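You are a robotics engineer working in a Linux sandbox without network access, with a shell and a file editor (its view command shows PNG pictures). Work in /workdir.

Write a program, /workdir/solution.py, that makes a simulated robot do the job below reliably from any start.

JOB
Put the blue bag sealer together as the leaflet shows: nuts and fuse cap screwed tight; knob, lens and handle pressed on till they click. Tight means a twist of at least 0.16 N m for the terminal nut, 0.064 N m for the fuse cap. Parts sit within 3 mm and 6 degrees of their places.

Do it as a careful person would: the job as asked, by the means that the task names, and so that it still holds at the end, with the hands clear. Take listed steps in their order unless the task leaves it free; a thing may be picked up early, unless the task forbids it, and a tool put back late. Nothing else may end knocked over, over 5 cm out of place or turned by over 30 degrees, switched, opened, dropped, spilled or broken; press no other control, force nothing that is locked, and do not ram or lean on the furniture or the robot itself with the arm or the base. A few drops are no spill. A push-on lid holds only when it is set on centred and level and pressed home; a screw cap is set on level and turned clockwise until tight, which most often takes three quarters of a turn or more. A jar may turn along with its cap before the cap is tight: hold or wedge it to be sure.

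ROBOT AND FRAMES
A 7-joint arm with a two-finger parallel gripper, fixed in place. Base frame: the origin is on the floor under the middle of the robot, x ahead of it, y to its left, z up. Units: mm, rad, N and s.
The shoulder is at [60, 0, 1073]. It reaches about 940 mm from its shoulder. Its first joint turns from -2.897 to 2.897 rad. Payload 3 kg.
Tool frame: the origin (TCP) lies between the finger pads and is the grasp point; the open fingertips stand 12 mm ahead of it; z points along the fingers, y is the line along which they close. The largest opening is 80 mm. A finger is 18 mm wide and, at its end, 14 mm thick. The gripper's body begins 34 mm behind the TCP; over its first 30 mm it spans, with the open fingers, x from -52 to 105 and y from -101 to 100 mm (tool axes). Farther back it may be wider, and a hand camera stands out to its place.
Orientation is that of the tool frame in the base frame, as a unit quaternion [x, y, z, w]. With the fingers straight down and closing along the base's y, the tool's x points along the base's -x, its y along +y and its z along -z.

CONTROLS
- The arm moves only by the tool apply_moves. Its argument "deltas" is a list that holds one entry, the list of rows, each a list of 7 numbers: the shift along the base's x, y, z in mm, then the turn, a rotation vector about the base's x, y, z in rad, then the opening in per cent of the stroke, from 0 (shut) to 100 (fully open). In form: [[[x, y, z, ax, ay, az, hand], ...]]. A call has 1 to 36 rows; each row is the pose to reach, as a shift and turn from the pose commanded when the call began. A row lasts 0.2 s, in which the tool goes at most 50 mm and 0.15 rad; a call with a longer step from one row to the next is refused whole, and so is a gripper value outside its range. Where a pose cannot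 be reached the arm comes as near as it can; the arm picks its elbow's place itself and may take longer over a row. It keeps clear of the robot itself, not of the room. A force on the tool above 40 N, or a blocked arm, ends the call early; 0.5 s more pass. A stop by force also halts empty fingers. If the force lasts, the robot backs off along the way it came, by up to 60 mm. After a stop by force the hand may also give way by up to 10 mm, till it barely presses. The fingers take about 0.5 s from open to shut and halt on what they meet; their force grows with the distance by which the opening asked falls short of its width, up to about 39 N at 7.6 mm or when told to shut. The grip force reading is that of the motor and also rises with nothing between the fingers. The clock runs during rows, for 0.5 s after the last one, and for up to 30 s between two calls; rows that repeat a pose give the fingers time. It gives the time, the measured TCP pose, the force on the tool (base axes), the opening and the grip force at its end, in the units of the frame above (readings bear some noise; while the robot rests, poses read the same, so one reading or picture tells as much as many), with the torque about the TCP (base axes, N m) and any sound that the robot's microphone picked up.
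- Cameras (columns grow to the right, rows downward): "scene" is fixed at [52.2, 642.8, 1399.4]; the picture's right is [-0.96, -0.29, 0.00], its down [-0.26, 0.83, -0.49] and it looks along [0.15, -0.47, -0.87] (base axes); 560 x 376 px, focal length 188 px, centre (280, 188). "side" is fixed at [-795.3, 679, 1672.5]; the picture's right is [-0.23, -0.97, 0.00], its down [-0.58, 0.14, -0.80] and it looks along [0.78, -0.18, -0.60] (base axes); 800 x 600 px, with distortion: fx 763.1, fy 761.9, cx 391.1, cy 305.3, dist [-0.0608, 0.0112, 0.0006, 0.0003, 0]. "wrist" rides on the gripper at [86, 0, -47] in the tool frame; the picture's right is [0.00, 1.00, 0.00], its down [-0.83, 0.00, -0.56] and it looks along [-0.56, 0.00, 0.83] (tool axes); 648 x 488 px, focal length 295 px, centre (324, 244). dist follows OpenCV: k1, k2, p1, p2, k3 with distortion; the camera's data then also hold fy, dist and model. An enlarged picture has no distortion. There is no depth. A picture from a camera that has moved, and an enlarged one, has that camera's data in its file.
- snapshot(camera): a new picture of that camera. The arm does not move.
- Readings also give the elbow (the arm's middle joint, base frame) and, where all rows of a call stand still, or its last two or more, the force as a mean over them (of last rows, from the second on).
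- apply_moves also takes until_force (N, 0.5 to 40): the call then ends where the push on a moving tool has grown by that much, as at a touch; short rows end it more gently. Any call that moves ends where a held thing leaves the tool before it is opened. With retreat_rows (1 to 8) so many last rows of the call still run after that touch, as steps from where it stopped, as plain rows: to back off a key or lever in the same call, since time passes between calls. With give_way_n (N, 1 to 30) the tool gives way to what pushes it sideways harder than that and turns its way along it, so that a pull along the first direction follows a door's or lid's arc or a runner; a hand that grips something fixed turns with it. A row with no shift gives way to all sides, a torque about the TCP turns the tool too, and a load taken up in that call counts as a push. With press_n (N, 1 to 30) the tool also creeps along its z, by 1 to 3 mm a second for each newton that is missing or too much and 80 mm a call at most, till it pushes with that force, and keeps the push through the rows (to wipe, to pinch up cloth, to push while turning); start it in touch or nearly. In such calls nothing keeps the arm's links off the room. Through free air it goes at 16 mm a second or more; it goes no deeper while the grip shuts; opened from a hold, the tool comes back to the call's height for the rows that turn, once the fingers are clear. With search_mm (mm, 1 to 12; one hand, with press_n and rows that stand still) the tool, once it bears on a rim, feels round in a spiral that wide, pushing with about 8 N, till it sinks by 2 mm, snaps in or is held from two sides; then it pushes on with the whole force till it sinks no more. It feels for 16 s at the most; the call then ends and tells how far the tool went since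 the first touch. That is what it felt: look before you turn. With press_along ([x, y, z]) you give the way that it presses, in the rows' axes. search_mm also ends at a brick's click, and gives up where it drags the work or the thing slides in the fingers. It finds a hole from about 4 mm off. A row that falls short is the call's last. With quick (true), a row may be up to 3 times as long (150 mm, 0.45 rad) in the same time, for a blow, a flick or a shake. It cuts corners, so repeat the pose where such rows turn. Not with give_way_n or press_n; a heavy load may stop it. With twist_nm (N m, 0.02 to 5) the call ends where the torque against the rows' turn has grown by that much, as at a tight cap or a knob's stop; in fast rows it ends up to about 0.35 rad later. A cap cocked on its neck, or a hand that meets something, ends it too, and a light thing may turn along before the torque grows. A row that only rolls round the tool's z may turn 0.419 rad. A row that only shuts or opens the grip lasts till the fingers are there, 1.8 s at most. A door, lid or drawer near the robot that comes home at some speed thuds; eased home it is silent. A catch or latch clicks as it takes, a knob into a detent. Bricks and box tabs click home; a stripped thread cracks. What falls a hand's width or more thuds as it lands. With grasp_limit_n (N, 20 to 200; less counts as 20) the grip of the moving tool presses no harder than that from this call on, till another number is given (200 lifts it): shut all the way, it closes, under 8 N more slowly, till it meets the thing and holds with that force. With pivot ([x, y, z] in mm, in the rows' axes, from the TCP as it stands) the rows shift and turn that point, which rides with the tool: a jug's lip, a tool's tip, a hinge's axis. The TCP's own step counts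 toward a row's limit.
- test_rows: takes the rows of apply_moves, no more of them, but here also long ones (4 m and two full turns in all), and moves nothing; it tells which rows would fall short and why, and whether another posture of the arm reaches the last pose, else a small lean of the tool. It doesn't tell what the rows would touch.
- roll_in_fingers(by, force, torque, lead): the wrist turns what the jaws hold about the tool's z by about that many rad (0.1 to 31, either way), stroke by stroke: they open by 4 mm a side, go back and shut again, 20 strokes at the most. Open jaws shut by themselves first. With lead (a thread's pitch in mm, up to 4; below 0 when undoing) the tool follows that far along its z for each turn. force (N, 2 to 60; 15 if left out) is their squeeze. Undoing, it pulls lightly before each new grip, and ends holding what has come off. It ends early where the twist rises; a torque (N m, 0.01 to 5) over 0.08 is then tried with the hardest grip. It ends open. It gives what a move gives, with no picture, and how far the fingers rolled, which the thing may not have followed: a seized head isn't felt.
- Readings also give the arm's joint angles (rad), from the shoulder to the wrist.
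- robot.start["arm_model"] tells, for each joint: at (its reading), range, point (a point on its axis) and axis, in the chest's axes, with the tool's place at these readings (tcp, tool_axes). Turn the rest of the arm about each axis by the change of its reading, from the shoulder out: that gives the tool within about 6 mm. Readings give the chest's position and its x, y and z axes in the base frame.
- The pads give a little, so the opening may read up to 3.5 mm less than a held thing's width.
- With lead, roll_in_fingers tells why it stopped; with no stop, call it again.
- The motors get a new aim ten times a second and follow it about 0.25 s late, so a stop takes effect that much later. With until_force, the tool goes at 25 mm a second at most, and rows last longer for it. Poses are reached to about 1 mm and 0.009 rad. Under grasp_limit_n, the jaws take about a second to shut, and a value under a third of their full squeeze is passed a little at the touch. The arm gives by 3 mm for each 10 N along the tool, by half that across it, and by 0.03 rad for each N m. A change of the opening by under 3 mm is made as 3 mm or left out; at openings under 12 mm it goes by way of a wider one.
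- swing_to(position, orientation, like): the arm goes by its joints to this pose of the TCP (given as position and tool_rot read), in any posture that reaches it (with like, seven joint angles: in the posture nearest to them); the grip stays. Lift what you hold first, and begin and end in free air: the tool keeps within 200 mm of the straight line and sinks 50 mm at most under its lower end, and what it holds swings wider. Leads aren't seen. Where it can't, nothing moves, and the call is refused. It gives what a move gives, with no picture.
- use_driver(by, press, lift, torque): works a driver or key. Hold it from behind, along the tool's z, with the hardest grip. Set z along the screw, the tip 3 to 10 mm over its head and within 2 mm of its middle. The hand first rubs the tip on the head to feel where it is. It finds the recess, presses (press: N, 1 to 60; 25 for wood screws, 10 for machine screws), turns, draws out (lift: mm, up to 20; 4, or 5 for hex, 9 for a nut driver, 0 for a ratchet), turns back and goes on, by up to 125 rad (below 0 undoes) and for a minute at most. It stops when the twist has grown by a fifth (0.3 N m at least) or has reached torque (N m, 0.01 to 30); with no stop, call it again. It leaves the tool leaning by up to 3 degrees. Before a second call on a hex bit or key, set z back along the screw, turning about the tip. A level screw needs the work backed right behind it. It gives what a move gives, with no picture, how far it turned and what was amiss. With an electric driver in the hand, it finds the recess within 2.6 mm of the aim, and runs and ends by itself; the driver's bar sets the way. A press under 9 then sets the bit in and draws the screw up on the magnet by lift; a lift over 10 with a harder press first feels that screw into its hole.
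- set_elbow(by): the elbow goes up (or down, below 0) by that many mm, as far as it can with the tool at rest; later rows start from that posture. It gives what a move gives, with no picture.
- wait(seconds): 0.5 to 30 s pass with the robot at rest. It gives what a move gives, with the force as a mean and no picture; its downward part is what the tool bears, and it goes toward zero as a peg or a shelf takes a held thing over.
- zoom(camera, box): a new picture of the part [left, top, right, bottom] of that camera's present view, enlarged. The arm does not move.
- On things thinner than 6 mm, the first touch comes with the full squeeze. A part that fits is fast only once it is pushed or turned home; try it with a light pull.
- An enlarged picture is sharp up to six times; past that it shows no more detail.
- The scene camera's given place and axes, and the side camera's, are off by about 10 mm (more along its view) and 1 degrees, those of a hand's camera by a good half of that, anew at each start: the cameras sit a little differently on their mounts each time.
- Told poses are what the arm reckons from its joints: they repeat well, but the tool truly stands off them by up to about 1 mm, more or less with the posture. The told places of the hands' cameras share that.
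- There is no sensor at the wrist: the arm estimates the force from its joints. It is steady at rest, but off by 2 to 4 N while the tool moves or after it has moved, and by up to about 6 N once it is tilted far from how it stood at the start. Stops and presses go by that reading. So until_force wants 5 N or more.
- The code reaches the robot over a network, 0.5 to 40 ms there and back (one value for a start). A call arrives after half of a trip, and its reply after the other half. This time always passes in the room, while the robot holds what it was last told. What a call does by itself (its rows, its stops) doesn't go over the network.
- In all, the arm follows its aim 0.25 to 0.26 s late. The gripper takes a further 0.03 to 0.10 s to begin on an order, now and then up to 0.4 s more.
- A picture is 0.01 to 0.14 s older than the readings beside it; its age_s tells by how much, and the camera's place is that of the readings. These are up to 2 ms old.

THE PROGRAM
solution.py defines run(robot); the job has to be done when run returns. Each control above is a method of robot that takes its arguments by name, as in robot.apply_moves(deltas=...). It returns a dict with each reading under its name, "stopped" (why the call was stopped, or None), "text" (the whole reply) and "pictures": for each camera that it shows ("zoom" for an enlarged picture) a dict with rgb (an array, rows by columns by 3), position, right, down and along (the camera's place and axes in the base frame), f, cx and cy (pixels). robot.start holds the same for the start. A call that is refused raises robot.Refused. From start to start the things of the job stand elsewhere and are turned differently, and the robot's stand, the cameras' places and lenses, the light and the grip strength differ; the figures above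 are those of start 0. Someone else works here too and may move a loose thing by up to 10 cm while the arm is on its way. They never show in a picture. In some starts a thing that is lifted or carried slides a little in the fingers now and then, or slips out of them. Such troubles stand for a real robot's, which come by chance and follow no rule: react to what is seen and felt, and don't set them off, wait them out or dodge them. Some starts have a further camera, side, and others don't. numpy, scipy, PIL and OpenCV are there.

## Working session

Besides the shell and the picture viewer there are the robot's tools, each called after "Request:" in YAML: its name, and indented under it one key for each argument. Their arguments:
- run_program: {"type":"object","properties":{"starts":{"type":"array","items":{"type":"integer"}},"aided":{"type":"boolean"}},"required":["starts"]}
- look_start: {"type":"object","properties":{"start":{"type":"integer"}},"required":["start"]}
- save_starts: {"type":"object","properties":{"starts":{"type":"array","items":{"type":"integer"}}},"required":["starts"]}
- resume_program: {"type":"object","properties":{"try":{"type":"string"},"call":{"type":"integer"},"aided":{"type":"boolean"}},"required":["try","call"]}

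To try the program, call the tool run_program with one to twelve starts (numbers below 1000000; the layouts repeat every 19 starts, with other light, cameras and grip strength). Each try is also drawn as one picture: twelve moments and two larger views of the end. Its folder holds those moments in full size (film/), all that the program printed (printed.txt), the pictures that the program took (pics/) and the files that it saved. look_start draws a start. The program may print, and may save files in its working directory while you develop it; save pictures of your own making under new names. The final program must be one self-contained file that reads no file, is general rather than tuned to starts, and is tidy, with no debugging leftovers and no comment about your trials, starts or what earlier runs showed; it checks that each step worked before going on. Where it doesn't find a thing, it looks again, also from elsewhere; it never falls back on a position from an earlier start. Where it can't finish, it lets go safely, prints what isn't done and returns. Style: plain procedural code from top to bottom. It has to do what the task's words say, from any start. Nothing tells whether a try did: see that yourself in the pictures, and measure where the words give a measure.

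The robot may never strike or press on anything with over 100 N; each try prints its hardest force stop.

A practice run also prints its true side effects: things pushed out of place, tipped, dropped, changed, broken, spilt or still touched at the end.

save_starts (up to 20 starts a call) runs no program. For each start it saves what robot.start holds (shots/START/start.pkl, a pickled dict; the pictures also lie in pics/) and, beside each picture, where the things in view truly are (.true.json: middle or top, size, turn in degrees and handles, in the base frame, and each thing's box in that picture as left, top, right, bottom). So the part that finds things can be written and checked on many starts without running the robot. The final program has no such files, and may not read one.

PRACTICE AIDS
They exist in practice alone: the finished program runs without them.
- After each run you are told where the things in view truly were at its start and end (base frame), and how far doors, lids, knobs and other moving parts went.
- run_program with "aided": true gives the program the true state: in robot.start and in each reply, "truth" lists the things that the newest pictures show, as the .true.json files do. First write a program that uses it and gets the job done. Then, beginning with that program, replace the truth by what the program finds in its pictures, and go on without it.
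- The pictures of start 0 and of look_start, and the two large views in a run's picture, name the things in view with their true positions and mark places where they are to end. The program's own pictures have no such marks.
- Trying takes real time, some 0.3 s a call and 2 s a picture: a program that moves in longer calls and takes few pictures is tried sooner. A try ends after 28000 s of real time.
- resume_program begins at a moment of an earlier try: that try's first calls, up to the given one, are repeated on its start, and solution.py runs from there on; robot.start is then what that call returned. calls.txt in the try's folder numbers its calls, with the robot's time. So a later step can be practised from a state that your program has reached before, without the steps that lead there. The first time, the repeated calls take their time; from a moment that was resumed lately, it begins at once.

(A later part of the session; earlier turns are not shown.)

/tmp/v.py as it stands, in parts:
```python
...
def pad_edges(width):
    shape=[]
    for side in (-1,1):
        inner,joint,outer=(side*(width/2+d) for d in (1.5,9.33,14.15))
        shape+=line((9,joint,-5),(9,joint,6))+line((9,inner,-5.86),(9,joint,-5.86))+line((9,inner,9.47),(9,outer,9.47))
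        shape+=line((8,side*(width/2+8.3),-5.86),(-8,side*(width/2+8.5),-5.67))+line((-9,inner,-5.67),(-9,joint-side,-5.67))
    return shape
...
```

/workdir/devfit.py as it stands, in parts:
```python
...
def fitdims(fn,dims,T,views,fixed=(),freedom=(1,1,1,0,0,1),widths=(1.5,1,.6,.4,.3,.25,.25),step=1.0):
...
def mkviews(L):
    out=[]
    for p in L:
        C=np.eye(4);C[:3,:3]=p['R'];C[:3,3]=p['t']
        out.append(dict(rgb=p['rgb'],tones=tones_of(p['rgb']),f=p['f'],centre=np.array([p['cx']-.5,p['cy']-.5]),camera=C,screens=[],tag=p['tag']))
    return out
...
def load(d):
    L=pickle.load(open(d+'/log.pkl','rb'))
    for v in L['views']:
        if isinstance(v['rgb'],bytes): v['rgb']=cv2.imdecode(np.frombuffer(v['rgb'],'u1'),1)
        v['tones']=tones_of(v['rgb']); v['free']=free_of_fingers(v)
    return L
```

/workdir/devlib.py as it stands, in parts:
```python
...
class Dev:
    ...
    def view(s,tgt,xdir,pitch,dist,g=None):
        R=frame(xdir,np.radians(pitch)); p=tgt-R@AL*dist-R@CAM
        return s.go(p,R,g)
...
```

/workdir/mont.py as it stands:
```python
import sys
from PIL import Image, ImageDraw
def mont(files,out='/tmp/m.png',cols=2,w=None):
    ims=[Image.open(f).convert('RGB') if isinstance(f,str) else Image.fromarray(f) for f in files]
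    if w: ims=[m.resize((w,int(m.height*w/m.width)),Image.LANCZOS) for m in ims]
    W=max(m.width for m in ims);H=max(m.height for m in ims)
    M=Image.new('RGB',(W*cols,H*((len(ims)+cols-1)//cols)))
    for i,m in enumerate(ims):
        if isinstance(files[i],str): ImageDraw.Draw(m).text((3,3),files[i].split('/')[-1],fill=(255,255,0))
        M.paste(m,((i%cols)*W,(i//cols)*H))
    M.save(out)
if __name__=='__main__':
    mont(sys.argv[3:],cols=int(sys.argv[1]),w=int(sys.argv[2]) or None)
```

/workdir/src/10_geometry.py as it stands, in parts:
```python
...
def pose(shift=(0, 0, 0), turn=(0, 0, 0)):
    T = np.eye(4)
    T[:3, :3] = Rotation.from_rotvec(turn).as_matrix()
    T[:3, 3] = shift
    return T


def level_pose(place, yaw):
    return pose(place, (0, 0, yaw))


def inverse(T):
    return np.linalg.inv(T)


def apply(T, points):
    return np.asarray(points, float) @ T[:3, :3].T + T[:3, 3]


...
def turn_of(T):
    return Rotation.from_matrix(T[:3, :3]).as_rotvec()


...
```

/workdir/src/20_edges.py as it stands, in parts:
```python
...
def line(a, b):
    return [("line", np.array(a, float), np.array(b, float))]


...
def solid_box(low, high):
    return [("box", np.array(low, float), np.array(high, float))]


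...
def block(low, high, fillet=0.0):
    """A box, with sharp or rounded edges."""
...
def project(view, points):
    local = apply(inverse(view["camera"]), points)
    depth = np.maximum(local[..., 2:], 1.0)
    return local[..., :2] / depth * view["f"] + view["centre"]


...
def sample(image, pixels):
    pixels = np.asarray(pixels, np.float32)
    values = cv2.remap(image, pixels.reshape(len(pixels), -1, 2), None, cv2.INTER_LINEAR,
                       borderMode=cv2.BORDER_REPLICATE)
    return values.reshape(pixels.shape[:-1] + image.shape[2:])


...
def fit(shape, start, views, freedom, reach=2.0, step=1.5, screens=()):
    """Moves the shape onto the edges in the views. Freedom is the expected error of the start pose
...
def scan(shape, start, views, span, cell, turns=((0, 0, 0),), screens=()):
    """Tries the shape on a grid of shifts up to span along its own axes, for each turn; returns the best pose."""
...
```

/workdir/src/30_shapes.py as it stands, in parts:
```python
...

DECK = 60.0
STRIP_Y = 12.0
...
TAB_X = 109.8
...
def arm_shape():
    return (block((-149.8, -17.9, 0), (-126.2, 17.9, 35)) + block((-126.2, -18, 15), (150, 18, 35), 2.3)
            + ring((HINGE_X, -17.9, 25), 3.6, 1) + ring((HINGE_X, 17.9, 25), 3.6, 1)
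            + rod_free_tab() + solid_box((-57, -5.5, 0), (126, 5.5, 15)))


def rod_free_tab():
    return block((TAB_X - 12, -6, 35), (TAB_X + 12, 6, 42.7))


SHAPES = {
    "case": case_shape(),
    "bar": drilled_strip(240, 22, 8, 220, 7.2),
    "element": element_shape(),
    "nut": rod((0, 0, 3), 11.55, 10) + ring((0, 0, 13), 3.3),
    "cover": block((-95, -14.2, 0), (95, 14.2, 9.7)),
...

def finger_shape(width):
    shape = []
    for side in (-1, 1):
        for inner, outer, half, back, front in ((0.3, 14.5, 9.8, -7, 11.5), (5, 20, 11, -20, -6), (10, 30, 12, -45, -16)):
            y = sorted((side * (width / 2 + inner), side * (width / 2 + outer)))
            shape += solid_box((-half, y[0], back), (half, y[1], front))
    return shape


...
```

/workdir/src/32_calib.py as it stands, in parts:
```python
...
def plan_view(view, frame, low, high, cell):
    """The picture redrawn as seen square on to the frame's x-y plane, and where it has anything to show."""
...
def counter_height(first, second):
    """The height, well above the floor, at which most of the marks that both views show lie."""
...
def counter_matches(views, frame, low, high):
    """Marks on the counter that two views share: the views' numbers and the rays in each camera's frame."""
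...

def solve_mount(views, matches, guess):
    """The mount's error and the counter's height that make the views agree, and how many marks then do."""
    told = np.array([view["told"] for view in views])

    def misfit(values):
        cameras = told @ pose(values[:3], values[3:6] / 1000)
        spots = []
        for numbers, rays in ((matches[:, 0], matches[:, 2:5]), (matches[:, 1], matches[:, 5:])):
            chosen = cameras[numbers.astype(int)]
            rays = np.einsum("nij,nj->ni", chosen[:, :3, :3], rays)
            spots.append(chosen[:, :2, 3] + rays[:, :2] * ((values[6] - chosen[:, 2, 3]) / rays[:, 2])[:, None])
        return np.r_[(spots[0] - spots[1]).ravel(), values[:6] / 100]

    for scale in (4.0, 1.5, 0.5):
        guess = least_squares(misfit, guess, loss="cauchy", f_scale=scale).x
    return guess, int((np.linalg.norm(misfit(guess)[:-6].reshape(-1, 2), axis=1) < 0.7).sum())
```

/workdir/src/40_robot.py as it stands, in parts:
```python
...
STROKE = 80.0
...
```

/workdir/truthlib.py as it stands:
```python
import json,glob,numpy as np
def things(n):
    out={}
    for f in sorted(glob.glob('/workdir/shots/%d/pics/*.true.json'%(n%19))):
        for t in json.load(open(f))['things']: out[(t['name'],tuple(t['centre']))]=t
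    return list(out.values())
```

View /tmp/m.png

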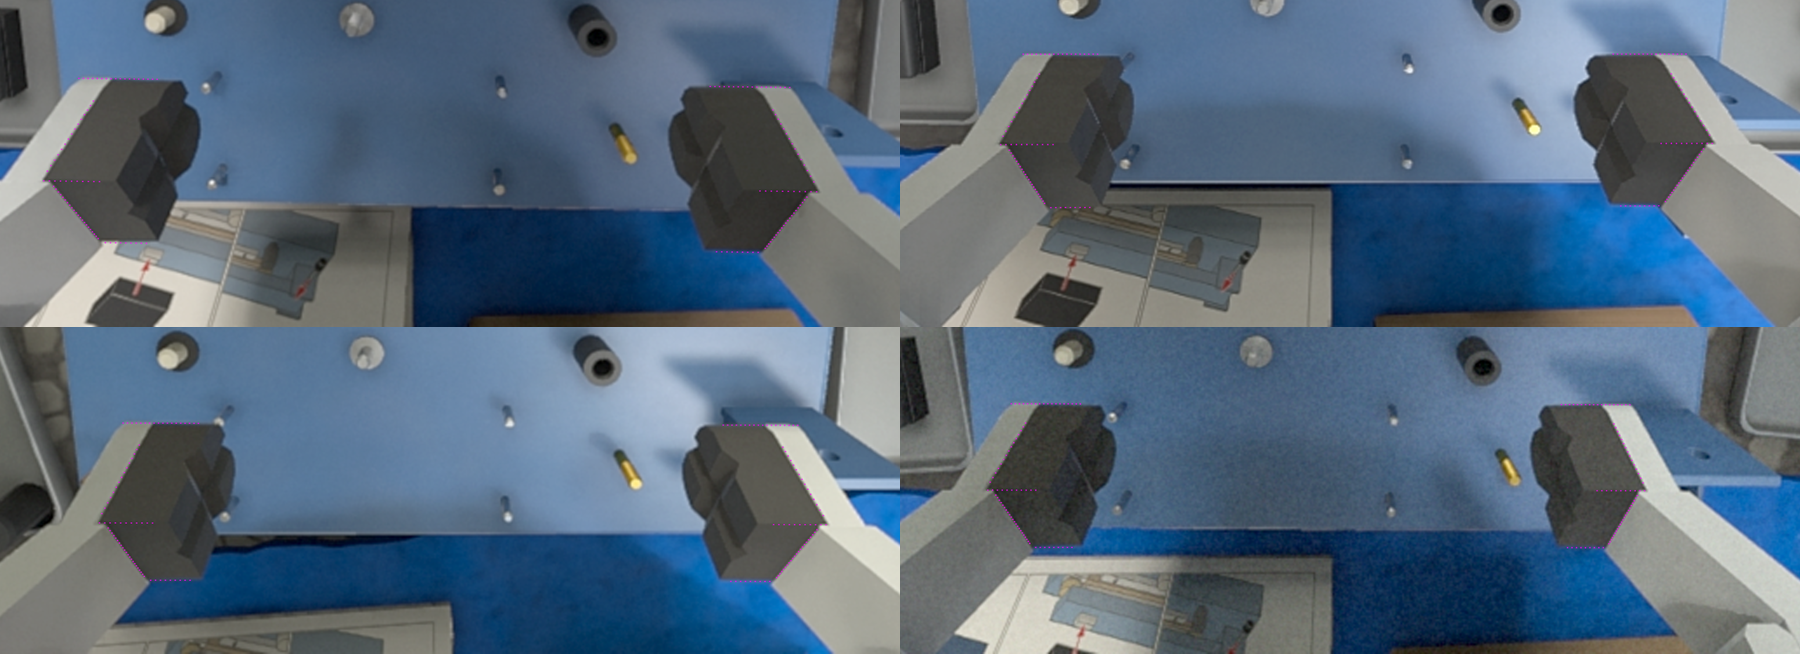

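```bash
cd /workdir && ./py - <<'E'
import re
s=open('src/30_shapes.py').read()
s=s.replace('''            + rod_free_tab() + solid_box((-57, -5.5, 0), (126, 5.5, 15)))


def rod_free_tab():
    return block((TAB_X - 12, -6, 35), (TAB_X + 12, 6, 42.7))
''','''            + block((TAB_X - 12, -6, 35), (TAB_X + 12, 6, 42.7)) + solid_box((-57, -5.5, 0), (126, 5.5, 15)))
''')
s=s.replace('''def finger_shape(width):''','''def pad_edges(width):
    shape = []
    for side in (-1, 1):
        inner, rear, joint, outer = (side * (width / 2 + depth) for depth in (1.5, 8.4, 9.33, 14.15))
        shape += line((9, joint, -5), (9, joint, 6)) + line((9, inner, -5.86), (9, joint, -5.86))
        shape += line((9, inner, 9.47), (9, outer, 9.47))
        shape += line((8, rear, -5.86), (-8, rear, -5.67)) + line((-9, inner, -5.67), (-9, rear, -5.67))
    return shape


def finger_shape(width):''')
open('src/30_shapes.py','w').write(s)
s=open('src/32_calib.py').read()
s=s[:s.index('def solve_mount')]+'''def mount_by_fingers(views, told_mount):
    """The camera's place on the hand, from where it sees the open fingers."""
    views = [dict(view, camera=told_mount, screens=[]) for view in views]
    pads = scan(pad_edges(STROKE), np.eye(4), views, (24, 18, 24), 1.5)
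    pads, share = fit(pad_edges(STROKE), pads, views, (3, 3, 3, 0.02, 0.02, 0.02), reach=1.5, step=0.7)
    return inverse(pads) @ told_mount if share > 0.5 else told_mount


def mount_by_counter(views, matches, mount, height):
    """Turns the mount about the TCP and shifts the counter until the views agree on the counter's marks."""
    tools = np.array([view["tool"] for view in views])

    def misfit(values):
        cameras = tools @ pose(turn=values[:3] / 1000) @ mount
        spots = []
        for numbers, rays in ((matches[:, 0], matches[:, 2:5]), (matches[:, 1], matches[:, 5:])):
            chosen = cameras[numbers.astype(int)]
            rays = np.einsum("nij,nj->ni", chosen[:, :3, :3], rays)
            spots.append(chosen[:, :2, 3] + rays[:, :2] * ((values[3] - chosen[:, 2, 3]) / rays[:, 2])[:, None])
        return np.r_[(spots[0] - spots[1]).ravel(), values[:3] / 10]

    values = np.array([0, 0, 0, height])
    for scale in (4.0, 1.5, 0.5):
        values = least_squares(misfit, values, loss="cauchy", f_scale=scale).x
    return pose(turn=values[:3] / 1000) @ mount, values[3]
'''
open('src/32_calib.py','w').write(s)
E
sed -i 's/^DECK = 60.0/STROKE = 80.0\nDECK = 60.0/' src/30_shapes.py; sed -i '/^STROKE = 80.0/d' src/40_robot.py
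cat > prep.py <<'E'
# calibrates the survey logs with the present code and fits every part from the truth
from devfit import *
from truthlib import things
NAME={'blue sealer case':'case','insulating bar':'bar','heating element':'element','clamp rail':'rail','strip cover':'cover','ceramic fuse':'fuse','blue pressure arm':'arm','hinge pin':'pin','terminal nut':'nut','fuse cap':'cap','timer knob':'knob','lamp lens':'lens','arm handle':'handle'}
def calibrated(s):
    d='runs/005_start%d'%s;L=load(d);V={v['tag']:v for v in L['views'] if v['tag']!='f'}
    if os.path.exists(d+'/cal2.pkl'): m,h=pickle.load(open(d+'/cal2.pkl','rb'))
    else:
        m=mount_by_fingers([V['h0'],V['h1']],L['told_mount'])
        for v in V.values(): v['camera']=v['tool']@m
        h=counter_height(V['h0'],V['h1']);print(s,'h',h)
        for tags in (('c0','k1','s1','c1'),('c0','c1','c2','c3','c4','k0','k1','k2','s0','s1')):
            vs=[V[k] for k in tags];fr=L['case'].copy();fr[2,3]=h
            M=counter_matches(vs,fr,np.array([-600,-240]),(560,80));m2,h=mount_by_counter(vs,M,m,h)
            print('  ',len(M),turn_of(m2@inverse(m))*1000,h)
        m=m2;pickle.dump((m,h),open(d+'/cal2.pkl','wb'))
    for v in V.values(): v['camera']=v['tool']@m
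    L['case'][2,3]=h
    return L,V,m,h
def true_pose(t,h):
    n=NAME[t['name']];T=level_pose((*t['centre'][:2],t['foot_top_z'][0]+h-702),np.radians(t['yaw']))
    if n=='pin': T=T@pose((0,-28,10))
    return n,T
if __name__=='__main__':
    for s in (20,22,29,34,35,37):
        L,V,m,h=calibrated(s)
        for t in things(s):
            if t['name'] not in NAME: continue
            n,T=true_pose(t,h);u=apply(inverse(L['case']),T[:3,3])[0]
            vs=[V[k] for k in (('c0','c1','c3') if abs(u)<150 else ('k0','k1','k2') if u>0 else ('s0','s1'))]
            F,q=fit(SHAPES[n],T,vs,(3,3,1,.002,.002,.03),reach=2.5)
            top={'case':60,'bar':8,'element':1,'rail':9,'cover':9.7,'fuse':12.5,'arm':35,'pin':8,'nut':13,'cap':27,'knob':17,'lens':13,'handle':19}[n]
            P={'case':[(0,0),(70,10),(-50,20)],'bar':[(0,0),(70,0),(-70,0)],'element':[(115.5,4),(-115.5,4),(104.5,-4)],'rail':[(0,0),(40,0),(-40,0)],'cover':[(0,0),(70,0),(-70,0)],'fuse':[(7,7),(-7,7),(7,-7),(-7,-7)],'arm':[(0,0),(70,0),(-70,0)],'pin':[(0,0)],'nut':[(7,0),(-7,0),(0,7)],'cap':[(0,0),(4,4)],'knob':[(0,0),(4,4)],'lens':[(3,0),(-3,0),(0,3)],'handle':[(0,0),(20,10)]}[n]
            o=''
            for v in vs:
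                c=np.median(sample(cv2.blur(v['rgb'],(3,3)),project(v,apply(F,[(*p,top) for p in P]))).reshape(-1,3),axis=0)+4.
                rgb,sh=plan_view(v,L['case'],(-600,-200),(560,60),4);w=np.median(rgb[sh],axis=0)+4.
                r=np.log(c/w);o+=' [%5.2f %5.2f %5.2f]'%(r[1],r[0]-r[1],r[2]-r[1])
            print(s,'%-8s'%n,(F[:3,3]-T[:3,3]).round(1),'%.2f'%q,o,w)
E
./py prep.py > /tmp/o.txt; grep -v '\] 0\.' /tmp/o.txt; grep '\] 0\.' /tmp/o.txt | sort -k2,2 -s
```

```text
20 h 702.2702740040288
   169 [1.53 2.71 1.54] 702.3991129922933
   1469 [1.17 2.27 1.36] 702.5362455249767
22 h 704.1188009078821
   243 [ 1.79 -3.52  4.33] 702.3562378806406
   1728 [ 5.5  -6.    6.16] 702.1378780058222
29 h 700.8018193601077
   206 [0.1  4.7  0.67] 702.2463036539535
   1726 [0.07 4.48 0.85] 702.1130767044549
34 h 702.0255036222659
   170 [-1.97 -2.11 -4.75] 702.4876578796403
   1491 [-0.27 -1.2  -4.38] 702.4717846212241
35 h 703.6383848795547
   239 [ 2.19 -0.75  3.93] 701.7295104862864
   1852 [ 1.34 -2.35  4.29] 701.7262625406935
37 h 705.9523585709494
   326 [-0.98 -6.86 -4.86] 702.0201866368515
   2263 [ 0.72 -3.48 -2.83] 702.4279332427509
20 arm      [-0.7  0.2 -0.1] 0.79  [ 0.27 -0.24  0.15] [ 0.32 -0.16  0.21] [ 0.01 -0.25  0.25] [61. 68. 73.]
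22 arm      [ 0.7 -0.6 -0.1] 0.69  [ 0.25 -0.08  0.19] [ 0.05 -0.17  0.15] [-0.05 -0.26  0.22] [53. 64. 76.]
29 arm      [-0.1 -0.4  0. ] 0.63  [ 0.25 -0.16  0.27] [ 0.39 -0.12  0.22] [ 0.29 -0.18  0.31] [77. 94. 97.]
34 arm      [-0.4 -0.3 -0.1] 0.76  [ 0.46 -0.18  0.28] [ 0.42 -0.19  0.29] [ 0.14 -0.21  0.41] [66. 84. 79.]
35 arm      [-0.9  0.4  0.2] 0.69  [ 0.26 -0.15  0.24] [ 0.00 -0.23  0.25] [-0.02 -0.28  0.24] [51. 64. 73.]
37 arm      [-1.3 -1.  -0.8] 0.81  [ 0.47 -0.21  0.30] [ 0.41 -0.26  0.37] [ 0.35 -0.18  0.30] [68. 80. 85.]
20 bar      [-0.6 -0.4 -0.3] 0.86  [ 0.97 -0.03  0.04] [ 1.15 -0.06 -0.03] [87. 81. 74.]
22 bar      [ 0.4 -0.7  0.1] 0.86  [ 0.87  0.02  0.02] [ 1.02  0.02 -0.14] [70. 70. 74.]
29 bar      [ 0.1  0.4 -0. ] 0.85  [ 0.75 -0.02  0.12] [ 0.81  0.07 -0.04] [73. 78. 76.]
34 bar      [ 0.1 -0.2  0.1] 0.87  [ 0.75 -0.00  0.05] [ 0.87  0.05 -0.07] [94. 98. 95.]
35 bar      [-0.5  0.6 -0. ] 0.81  [ 0.94  0.01  0.02] [ 1.08  0.01 -0.10] [83. 84. 85.]
37 bar      [-0.4 -1.5 -0.7] 0.87  [ 0.95  0.01  0.04] [ 0.93  0.11 -0.00] [90. 95. 89.]
20 cap      [-0.8  0.5  0. ] 0.68  [-0.51  0.03  0.04] [-0.60  0.05  0.06] [-0.73  0.23  0.01] [64. 76. 71.]
22 cap      [ 0.5  0.6 -0.5] 0.56  [-0.68 -0.03  0.02] [-0.41 -0.02  0.07] [-0.51  0.08  0.04] [62. 68. 66.]
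29 cap      [-0.1  0.3  0.8] 0.68  [-0.35  0.00  0.05] [-0.17  0.02  0.01] [-0.03  0.17 -0.03] [71. 81. 82.]
34 cap      [-0.5  0.2  0.3] 0.60  [-0.58 -0.01  0.08] [-0.46 -0.05  0.09] [-0.01  0.08  0.05] [83. 90. 84.]
35 cap      [-0.4  0.1 -0. ] 0.73  [-0.56 -0.04  0.01] [-0.40 -0.02  0.06] [-0.34 -0.00  0.04] [72. 76. 72.]
37 cap      [-1.  -0.9  0.4] 0.76  [ 0.05 -0.00  0.06] [-0.01  0.05  0.04] [-0.20  0.18  0.01] [73. 84. 80.]
20 case     [-0.8 -0.2 -0.4] 0.75  [-0.11 -0.07  0.15] [-0.15 -0.20  0.22] [ 0.10 -0.20  0.23] [61. 68. 73.]
22 case     [ 0.6 -0.7  0.1] 0.68  [ 0.05 -0.07  0.17] [-0.05 -0.16  0.12] [ 0.08 -0.20  0.18] [53. 64. 76.]
29 case     [-0.7 -0.  -0.4] 0.77  [ 0.22 -0.19  0.29] [ 0.11 -0.17  0.24] [ 0.03 -0.20  0.34] [77. 94. 97.]
34 case     [-0.3 -0.  -0.2] 0.75  [ 0.33 -0.26  0.32] [ 0.26 -0.17  0.31] [ 0.14 -0.17  0.41] [66. 84. 79.]
35 case     [ 0.2 -0.2 -0. ] 0.74  [ 0.05 -0.14  0.26] [ 0.03 -0.15  0.23] [ 0.00 -0.19  0.23] [51. 64. 73.]
37 case     [-0.5 -0.6 -0.8] 0.70  [-0.05 -0.18  0.26] [ 0.25 -0.31  0.39] [-0.13 -0.21  0.30] [68. 80. 85.]
20 cover    [-0.6 -0.  -0.3] 0.90  [ 0.37  0.24 -0.39] [ 0.49  0.26 -0.46] [87. 81. 74.]
22 cover    [0.3 0.1 0.1] 0.86  [ 0.38  0.29 -0.39] [ 0.54  0.29 -0.53] [70. 70. 74.]
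29 cover    [-0.3  0.3 -0.3] 0.84  [ 0.20  0.24 -0.26] [ 0.29  0.33 -0.40] [73. 78. 76.]
34 cover    [-0.7 -0.1 -0.2] 0.83  [ 0.26  0.24 -0.33] [ 0.41  0.28 -0.43] [94. 98. 95.]
35 cover    [ 0.1  0.2 -0.6] 0.90  [ 0.34  0.26 -0.37] [ 0.46  0.27 -0.46] [83. 84. 85.]
37 cover    [-0.4 -1.2 -0.8] 0.89  [ 0.38  0.25 -0.36] [ 0.36  0.35 -0.40] [90. 95. 89.]
20 element  [-0.8  0.2  0.1] 0.73  [-0.23  0.52 -0.53] [-0.30  0.53 -0.64] [87. 81. 74.]
22 element  [ 0.7 -0.5  0.3] 0.68  [-0.09  0.53 -0.50] [-0.21  0.53 -0.66] [70. 70. 74.]
29 element  [-0.3  0.2  0.2] 0.75  [-0.12  0.51 -0.44] [-0.23  0.57 -0.52] [73. 78. 76.]
34 element  [-0.6 -0.4  0.3] 0.79  [-0.25  0.53 -0.50] [-0.22  0.56 -0.55] [94. 98. 95.]
35 element  [-0.6  0.4 -0. ] 0.72  [ 0.22  0.49 -0.46] [-0.17  0.50 -0.61] [83. 84. 85.]
37 element  [-0.3 -1.  -0.4] 0.74  [ 0.53  0.45 -0.45] [-0.15  0.61 -0.47] [90. 95. 89.]
20 fuse     [-0.8  0.3  0.1] 0.53  [ 0.72  0.21 -0.25] [ 0.78  0.27 -0.32] [ 0.77  0.42 -0.33] [64. 76. 71.]
29 fuse     [-0.5 -0.7 -0.2] 0.57  [ 0.53  0.19 -0.29] [ 0.58  0.21 -0.33] [ 0.70  0.32 -0.34] [71. 81. 82.]
35 fuse     [ 0.2  0.3 -0.1] 0.44  [ 0.71  0.19 -0.24] [ 0.66  0.23 -0.30] [ 0.54  0.25 -0.32] [72. 76. 72.]
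37 fuse     [-1.1 -1.   0.7] 0.55  [ 0.60  0.19 -0.24] [ 0.57  0.24 -0.32] [ 0.67  0.32 -0.26] [73. 84. 80.]
20 handle   [-1.1 -0.3  0.4] 0.71  [-0.57  0.03  0.06] [-0.74  0.03 -0.00] [-0.47  0.22  0.04] [64. 76. 71.]
22 handle   [ 0.6 -0.   0.1] 0.70  [-0.60 -0.01  0.04] [-0.62  0.00  0.06] [-0.28  0.08  0.05] [62. 68. 66.]
29 handle   [-0.2 -0.1  0.9] 0.76  [-0.52 -0.02  0.07] [-0.35  0.00  0.03] [ 0.01  0.12 -0.01] [71. 81. 82.]
34 handle   [-0.4 -0.3  0.4] 0.82  [-0.72 -0.04  0.06] [-0.64 -0.05  0.06] [-0.31  0.08  0.03] [83. 90. 84.]
35 handle   [-0.3  0.6  0.3] 0.67  [-0.66 -0.02  0.02] [-0.58 -0.01  0.02] [-0.20  0.00  0.07] [72. 76. 72.]
37 handle   [-1.  -1.3  0.4] 0.69  [-0.68 -0.00  0.07] [-0.59  0.03  0.05] [-0.39  0.19  0.04] [73. 84. 80.]
20 knob     [-0.2 -0.2 -0.1] 0.66  [ 1.00  0.05 -0.03] [ 0.89  0.08 -0.08] [ 0.64  0.25 -0.12] [64. 76. 71.]
22 knob     [ 0.1 -0.7 -0.7] 0.64  [ 0.96  0.04 -0.06] [ 0.91  0.03 -0.05] [ 0.69  0.14 -0.11] [62. 68. 66.]
29 knob     [-0.1  0.2  0.2] 0.67  [ 0.86  0.03 -0.04] [ 0.93  0.04 -0.08] [ 0.95  0.17 -0.12] [71. 81. 82.]
34 knob     [-0.9 -0.4 -0.2] 0.73  [ 0.72 -0.00 -0.03] [ 0.78 -0.01 -0.03] [ 0.78  0.10 -0.06] [83. 90. 84.]
35 knob     [-0.2 -0.2 -0.1] 0.64  [ 0.57 -0.00 -0.06] [ 0.77  0.03 -0.08] [ 0.53  0.04 -0.06] [72. 76. 72.]
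37 knob     [-0.9 -1.3 -0.1] 0.62  [ 0.88  0.04 -0.04] [ 0.86  0.07 -0.06] [ 0.84  0.21 -0.07] [73. 84. 80.]
20 lens     [-1.3  0.1 -0.4] 0.69  [-0.94  1.69  0.06] [-0.94  1.70 -0.05] [-0.57  1.63 -0.08] [64. 76. 71.]
22 lens     [-0.   0.3 -1.1] 0.58  [-0.69  1.35  0.00] [-0.58  1.22  0.08] [-0.53  1.01  0.03] [62. 68. 66.]
29 lens     [-0.5 -0.1  0.1] 0.80  [-0.76  1.50  0.03] [-0.61  1.41  0.01] [ 0.13  0.90 -0.02] [71. 81. 82.]
34 lens     [-0.4 -0.1 -0.4] 0.82  [-0.75  1.55  0.02] [-0.69  1.42  0.01] [-0.34  1.10  0.00] [83. 90. 84.]
35 lens     [-0.   0.3 -0.2] 0.68  [-0.66  1.52 -0.07] [-0.58  1.41 -0.02] [-0.69  1.26  0.03] [72. 76. 72.]
37 lens     [-1.4 -0.4  0.3] 0.77  [-0.80  1.61 -0.01] [-0.89  1.71  0.00] [-0.72  1.64 -0.00] [73. 84. 80.]
20 nut      [-0.5  0.6 -0.2] 0.86  [ 0.10  0.28 -1.20] [ 0.18  0.32 -1.17] [ 0.67  0.48 -1.11] [64. 76. 71.]
20 nut      [-0.2  0.5 -0.2] 0.85  [ 0.38  0.29 -1.14] [ 0.51  0.30 -1.13] [ 0.64  0.48 -1.16] [64. 76. 71.]
22 nut      [ 0.6 -0.4 -0.9] 0.82  [ 0.41  0.29 -1.10] [ 0.32  0.27 -1.03] [ 0.11  0.34 -1.12] [62. 68. 66.]
22 nut      [ 0.9 -0.3 -0.8] 0.78  [ 0.05  0.26 -1.14] [ 0.06  0.27 -1.11] [ 0.41  0.35 -1.04] [62. 68. 66.]
29 nut      [-0.2 -0.5  0.2] 0.75  [ 1.01 -0.02 -0.05] [ 0.48  0.25 -1.07] [ 0.26  0.41 -1.11] [71. 81. 82.]
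29 nut      [0.2 0.2 0.2] 0.85  [ 0.75  0.22 -1.00] [ 0.57  0.25 -1.04] [ 0.38  0.40 -1.13] [71. 81. 82.]
34 nut      [-0.3  0.1 -0. ] 0.80  [ 0.15  0.24 -1.07] [ 0.65  0.20 -0.94] [ 1.05  0.08 -0.37] [83. 90. 84.]
34 nut      [-0.8 -0.3 -0.4] 0.80  [-0.05  0.22 -1.13] [-0.08  0.22 -1.10] [ 0.43  0.32 -1.05] [83. 90. 84.]
35 nut      [-0.2 -0.2 -0.2] 0.75  [ 0.15  0.23 -1.12] [ 0.20  0.22 -1.07] [ 0.43  0.30 -0.97] [72. 76. 72.]
35 nut      [-0.4  0.5  0.2] 0.80  [ 0.11  0.24 -1.17] [ 0.69  0.22 -0.97] [ 0.20  0.28 -1.04] [72. 76. 72.]
37 nut      [-1.5 -1.1  0. ] 0.90  [ 0.37  0.27 -1.06] [ 0.71  0.28 -1.01] [ 1.01  0.25 -0.75] [73. 84. 80.]
37 nut      [-1.3 -0.5  0. ] 0.84  [-0.10  0.25 -1.16] [-0.06  0.31 -1.16] [ 0.57  0.42 -1.10] [73. 84. 80.]
20 pin      [-1.   0.1  0.1] 0.52  [-0.80  0.02  0.04] [-0.41  0.05 -0.01] [-0.24  0.24 -0.04] [64. 76. 71.]
22 pin      [ 0.4 -0.4 -0.8] 0.51  [-0.69  0.00  0.03] [-0.41  0.00  0.05] [-0.56  0.09  0.00] [62. 68. 66.]
29 pin      [-0.8 -0.4  0.9] 0.55  [-0.67 -0.00  0.06] [-0.40  0.02  0.02] [-0.17  0.16 -0.03] [71. 81. 82.]
34 pin      [ 0.2  0.3 -1.7] 0.54  [-0.59 -0.02  0.04] [-0.72 -0.03  0.06] [-0.63  0.08  0.03] [83. 90. 84.]
35 pin      [-0.9  0.4  0.5] 0.52  [-0.76 -0.07  0.03] [-0.40  0.02  0.06] [-0.64  0.03  0.08] [72. 76. 72.]
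37 pin      [-1.4 -0.9  0.5] 0.57  [-0.62  0.03  0.08] [-0.51  0.04  0.08] [ 0.00  0.19  0.02] [73. 84. 80.]
20 rail     [-0.1  0.2 -1.1] 0.87  [ 0.83 -0.03  0.12] [ 0.79 -0.04  0.06] [87. 81. 74.]
20 rail     [-0.1  0.2 -0.7] 0.82  [ 0.94 -0.06  0.15] [ 0.77 -0.05  0.08] [87. 81. 74.]
22 rail     [ 0.   0.4 -0.7] 0.75  [ 0.92 -0.02  0.11] [ 1.04 -0.02 -0.03] [70. 70. 74.]
22 rail     [ 0.7 -0.1 -0.1] 0.81  [ 1.09 -0.02  0.12] [ 1.00 -0.02 -0.03] [70. 70. 74.]
29 rail     [ 0.1  0.9 -0.8] 0.83  [ 1.07 -0.03  0.18] [ 1.09  0.04  0.02] [73. 78. 76.]
29 rail     [-0.7  0.1 -0.7] 0.87  [ 1.07 -0.03  0.18] [ 1.11  0.04  0.03] [73. 78. 76.]
34 rail     [-0.7  0.6 -0.5] 0.86  [ 0.88 -0.01  0.16] [ 0.97  0.04  0.03] [94. 98. 95.]
34 rail     [-1.  -0.1  0.1] 0.81  [ 0.88 -0.01  0.16] [ 0.97  0.04  0.03] [94. 98. 95.]
35 rail     [ 0.3  0.3 -1.2] 0.84  [ 0.90 -0.02  0.14] [ 1.05 -0.04  0.00] [83. 84. 85.]
35 rail     [ 0.8  0.3 -0.7] 0.79  [ 1.06 -0.03  0.14] [ 1.02 -0.04  0.01] [83. 84. 85.]
37 rail     [ 0.7 -0.9 -1. ] 0.85  [ 0.71 -0.03  0.11] [ 0.99  0.06  0.07] [90. 95. 89.]
37 rail     [ 0.7 -1.2 -1. ] 0.75  [ 0.85 -0.04  0.12] [ 1.00  0.06  0.07] [90. 95. 89.]
```

```bash
cd /workdir && cat > /tmp/v.py <<'E'
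from devfit import *
from meas import L
print([(i,p['tag']) for i,p in enumerate(L)])
E
./py /tmp/v.py 2>&1 | tail -5; sed -n 1,40p m_parts.py
```

```text
[(0, 'c0'), (1, 'c0'), (2, 'c0'), (3, 'c0'), (4, 'c0'), (5, 'c1'), (6, 'c1'), (7, 'c1'), (8, 'c1'), (9, 'c1'), (10, 'c2'), (11, 'c2'), (12, 'c2'), (13, 'c2'), (14, 'c2'), (15, 'c3'), (16, 'c3'), (17, 'c3'), (18, 'c3'), (19, 'c3'), (20, 'c4'), (21, 'c4'), (22, 'c4'), (23, 'c4'), (24, 'c4'), (25, 'a0'), (26, 'a0'), (27, 'a0'), (28, 'a0'), (29, 'a1'), (30, 'a1'), (31, 'a1'), (32, 'a1'), (33, 'a2'), (34, 'a2'), (35, 'a2'), (36, 'a2'), (37, 'k0'), (38, 'k0ceramic fuse'), (39, 'k0hinge pin'), (40, 'k0terminal nut'), (41, 'k0terminal nut'), (42, 'k0fuse cap'), (43, 'k0timer knob'), (44, 'k0lamp lens'), (45, 'k0arm handle'), (46, 'k1'), (47, 'k1ceramic fuse'), (48, 'k1hinge pin'), (49, 'k1terminal nut'), (50, 'k1terminal nut'), (51, 'k1fuse cap'), (52, 'k1timer knob'), (53, 'k1lamp lens'), (54, 'k1arm handle'), (55, 'k2'), (56, 'k2ceramic fuse'), (57, 'k2hinge pin'), (58, 'k2terminal nut'), (59, 'k2terminal nut'), (60, 'k2fuse cap'), (61, 'k2timer knob'), (62, 'k2lamp lens'), (63, 'k2arm handle'), (64, 's0'), (65, 's0'), (66, 's0'), (67, 's0'), (68, 's0'), (69, 's1'), (70, 's1'), (71, 's1'), (72, 's1'), (73, 's1'), (74, 'f100'), (75, 'f100'), (76, 'f100'), (77, 'f60'), (78, 'f60'), (79, 'f60'), (80, 'f30'), (81, 'f30'), (82, 'f30'), (83, 'f0'), (84, 'f0')]
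from devfit import *
from meas import L
V=mkviews(L); ims=[]
def tagged(*t): return [v for v in V if v['tag'] in t]
def small(name): return [v for v in V if v['tag'][2:]==name]
def do(fn,d,c,yaw,views,fixed=(),show=(),freedom=(1,1,1,0,0,0)):
    T=level_pose(c,np.radians(yaw))
    T,sh=fit(fn(**d),T,views,(2,2,1,0,0,.02*freedom[5]))
    print(fn.__name__,end=' ')
    d,T=fitdims(fn,d,T,views,fixed=fixed,freedom=freedom,step=.7)
    for i in show: ims.append(overlay(views[i],fn(**d),T,1.))
def nut(r,h,hr): return rod((0,0,0),r,h)+ring((0,0,h),hr)
do(nut,dict(r=11.3,h=13,hr=3),(575,211,706),0,small('terminal nut')[::2],show=(1,))
def cap(r,h,bw,bh): return rod((0,0,0),r,h,bevel=(bw,bh))
do(cap,dict(r=11.2,h=27,bw=1.5,bh=3),(672,279,706),0,small('fuse cap'),show=(1,))
def knob(r,h,bw,bh): return rod((0,0,0),r,h,bevel=(bw,bh))
do(knob,dict(r=12.2,h=17,bw=1.7,bh=5),(489,176,707),0,small('timer knob'),show=(2,))
def lens(r,h,bw,bh): return rod((0,0,0),r,h,bevel=(bw,bh))
do(lens,dict(r=8.5,h=15,bw=2,bh=3),(502,239,706),0,small('lamp lens'),show=(1,))
def fuse(r,h,bw,cz,cr,w,bt,bx,by): return rod((0,0,bt),r,h-bt,bevel=(bw,bw))+ring((0,0,cz),r)+block((bx-w,by-w,0),(bx+w,by+w,bt),.8)
do(fuse,dict(r=3.15,h=32,bw=.6,cz=26,cr=3,w=10,bt=13,bx=0,by=0),(584,143,706),-45,small('ceramic fuse'),show=(1,),freedom=(1,1,1,0,0,1))
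def pin(r,hr,hl,l,bw,bh): return rod((0,0,0),hr,-0+hl,1)+rod((0,hl,0),r,l-hl,1,bevel=(bw,bh))
def pin(r,hr,hl,l,bw,bh,e1,e2): return ring((0,0,0),hr-e1,1)+rod((0,e2,0),hr,hl-e2,1)+rod((0,hl,0),r,l-hl,1,bevel=(bw,bh))
a=np.radians(45)
do(pin,dict(r=3,hr=8,hl=16,l=71,bw=1,bh=1.5,e1=1,e2=1),(672-35.5*np.cos(a),231-35.5*np.sin(a),720),-45,small('hinge pin')+small('fuse cap')[1:2],show=(1,2),freedom=(1,1,1,0,0,1))
def handle(x,y,h0,h,fr,x2,y2): return block((-x,-y,0),(x,y,h0))+block((-x2,-y2,h0-fr),(x2,y2,h),fr)
do(handle,dict(x=36,y=23,h0=12,h=19.5,fr=3,x2=36,y2=23),(605,308,706),-45,small('arm handle'),show=(1,2),freedom=(1,1,1,0,0,1))
mont(ims,cols=3); ims=[]
S=tagged('s0','s1'); fr=(1,1,1,0,0,1)
def bar(x,y,h,hx,hr): return block((-x,-y,0),(x,y,h))+ring((-hx,0,h),hr)+ring((hx,0,h),hr)
do(bar,dict(x=120,y=11,h=8,hx=110,hr=3.6),(45,660,714),-46.3,S,freedom=fr)
def rail(x,y,h,hx,hr): return bar(x,y,h,hx,hr)
do(rail,dict(x=80,y=6.5,h=9,hx=60,hr=3),(139,750,714),-46.3,S,freedom=fr)
def cover(x,y,h): return block((-x,-y,0),(x,y,h))
do(cover,dict(x=95,y=14,h=10),(107,720,714),-46.3,S,freedom=fr)
def element(x0,x1,y,w,hx,hr):
    return sum((block((min(s*x0,s*x1),-y,0),(max(s*x0,s*x1),y,1))+ring((s*hx,0,1),hr) for s in(-1,1)),[])+block((-x0,-w,0),(x0,w,1))
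do(element,dict(x0=102,x1=118,y=8,w=3,hx=110,hr=3.6),(75,689,714),-46.3,S,freedom=fr)
def arm(x1,y,h,b,z0,fr,y2,hx,hz,hr,t0,t1,ty,th,p0,p1,py):
    return block((-150,-y,0),(b,y,h))+block((b,-y2,z0),(x1,y2,h),fr)+ring((hx,-y,hz),hr,1)+ring((hx,y,hz),hr,1)+block((t0,-ty,h),(t1,ty,th))+block((p0,-py,0),(p1,py,z0))
```

```bash
cd /workdir && cat > /tmp/v.py <<'E'
from devfit import *
from meas import L
V=mkviews(L)
g=lambda i:(255*(V[i]['rgb']/255)**.7).astype('u1')
mont([g(i) for i in (48,57,43,52,53,62,47,56)],cols=4,w=486)
def tray(x,y,h,c): return sum((line((s*x,-y+c,h),(s*x,y-c,h))+line((-x+c,s*y,h),(x-c,s*y,h)) for s in(-1,1)),[])
vs=[V[i] for i in (37,46,55)]+V[38:46:2]+V[47:55:2]+V[56:64:2]
T=level_pose((591,235,702),np.radians(-45))
for h0,d0 in ((20,0),(12,0),(16,0)):
    d,T2=fitdims(tray,dict(x=105-d0,y=115-d0,h=h0,c=20),T,vs,fixed=('c',),freedom=(1,1,0,0,0,1),widths=(3,2,1.5,1,.6,.4,.3))
E
./py /tmp/v.py 2>&1 | tail -3
```

```text
{'x': 100.63, 'y': 111.05, 'h': 24.31, 'c': 20.0} [591.17 229.1  702.  ] [  0.   -0.  -44.9] share 0.43
{'x': 104.61, 'y': 114.82, 'h': 12.98, 'c': 20.0} [590.65 235.02 702.  ] [  0.    -0.   -44.88] share 0.88
{'x': 104.61, 'y': 114.82, 'h': 12.98, 'c': 20.0} [590.65 235.02 702.  ] [  0.    -0.   -44.88] share 0.88
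```

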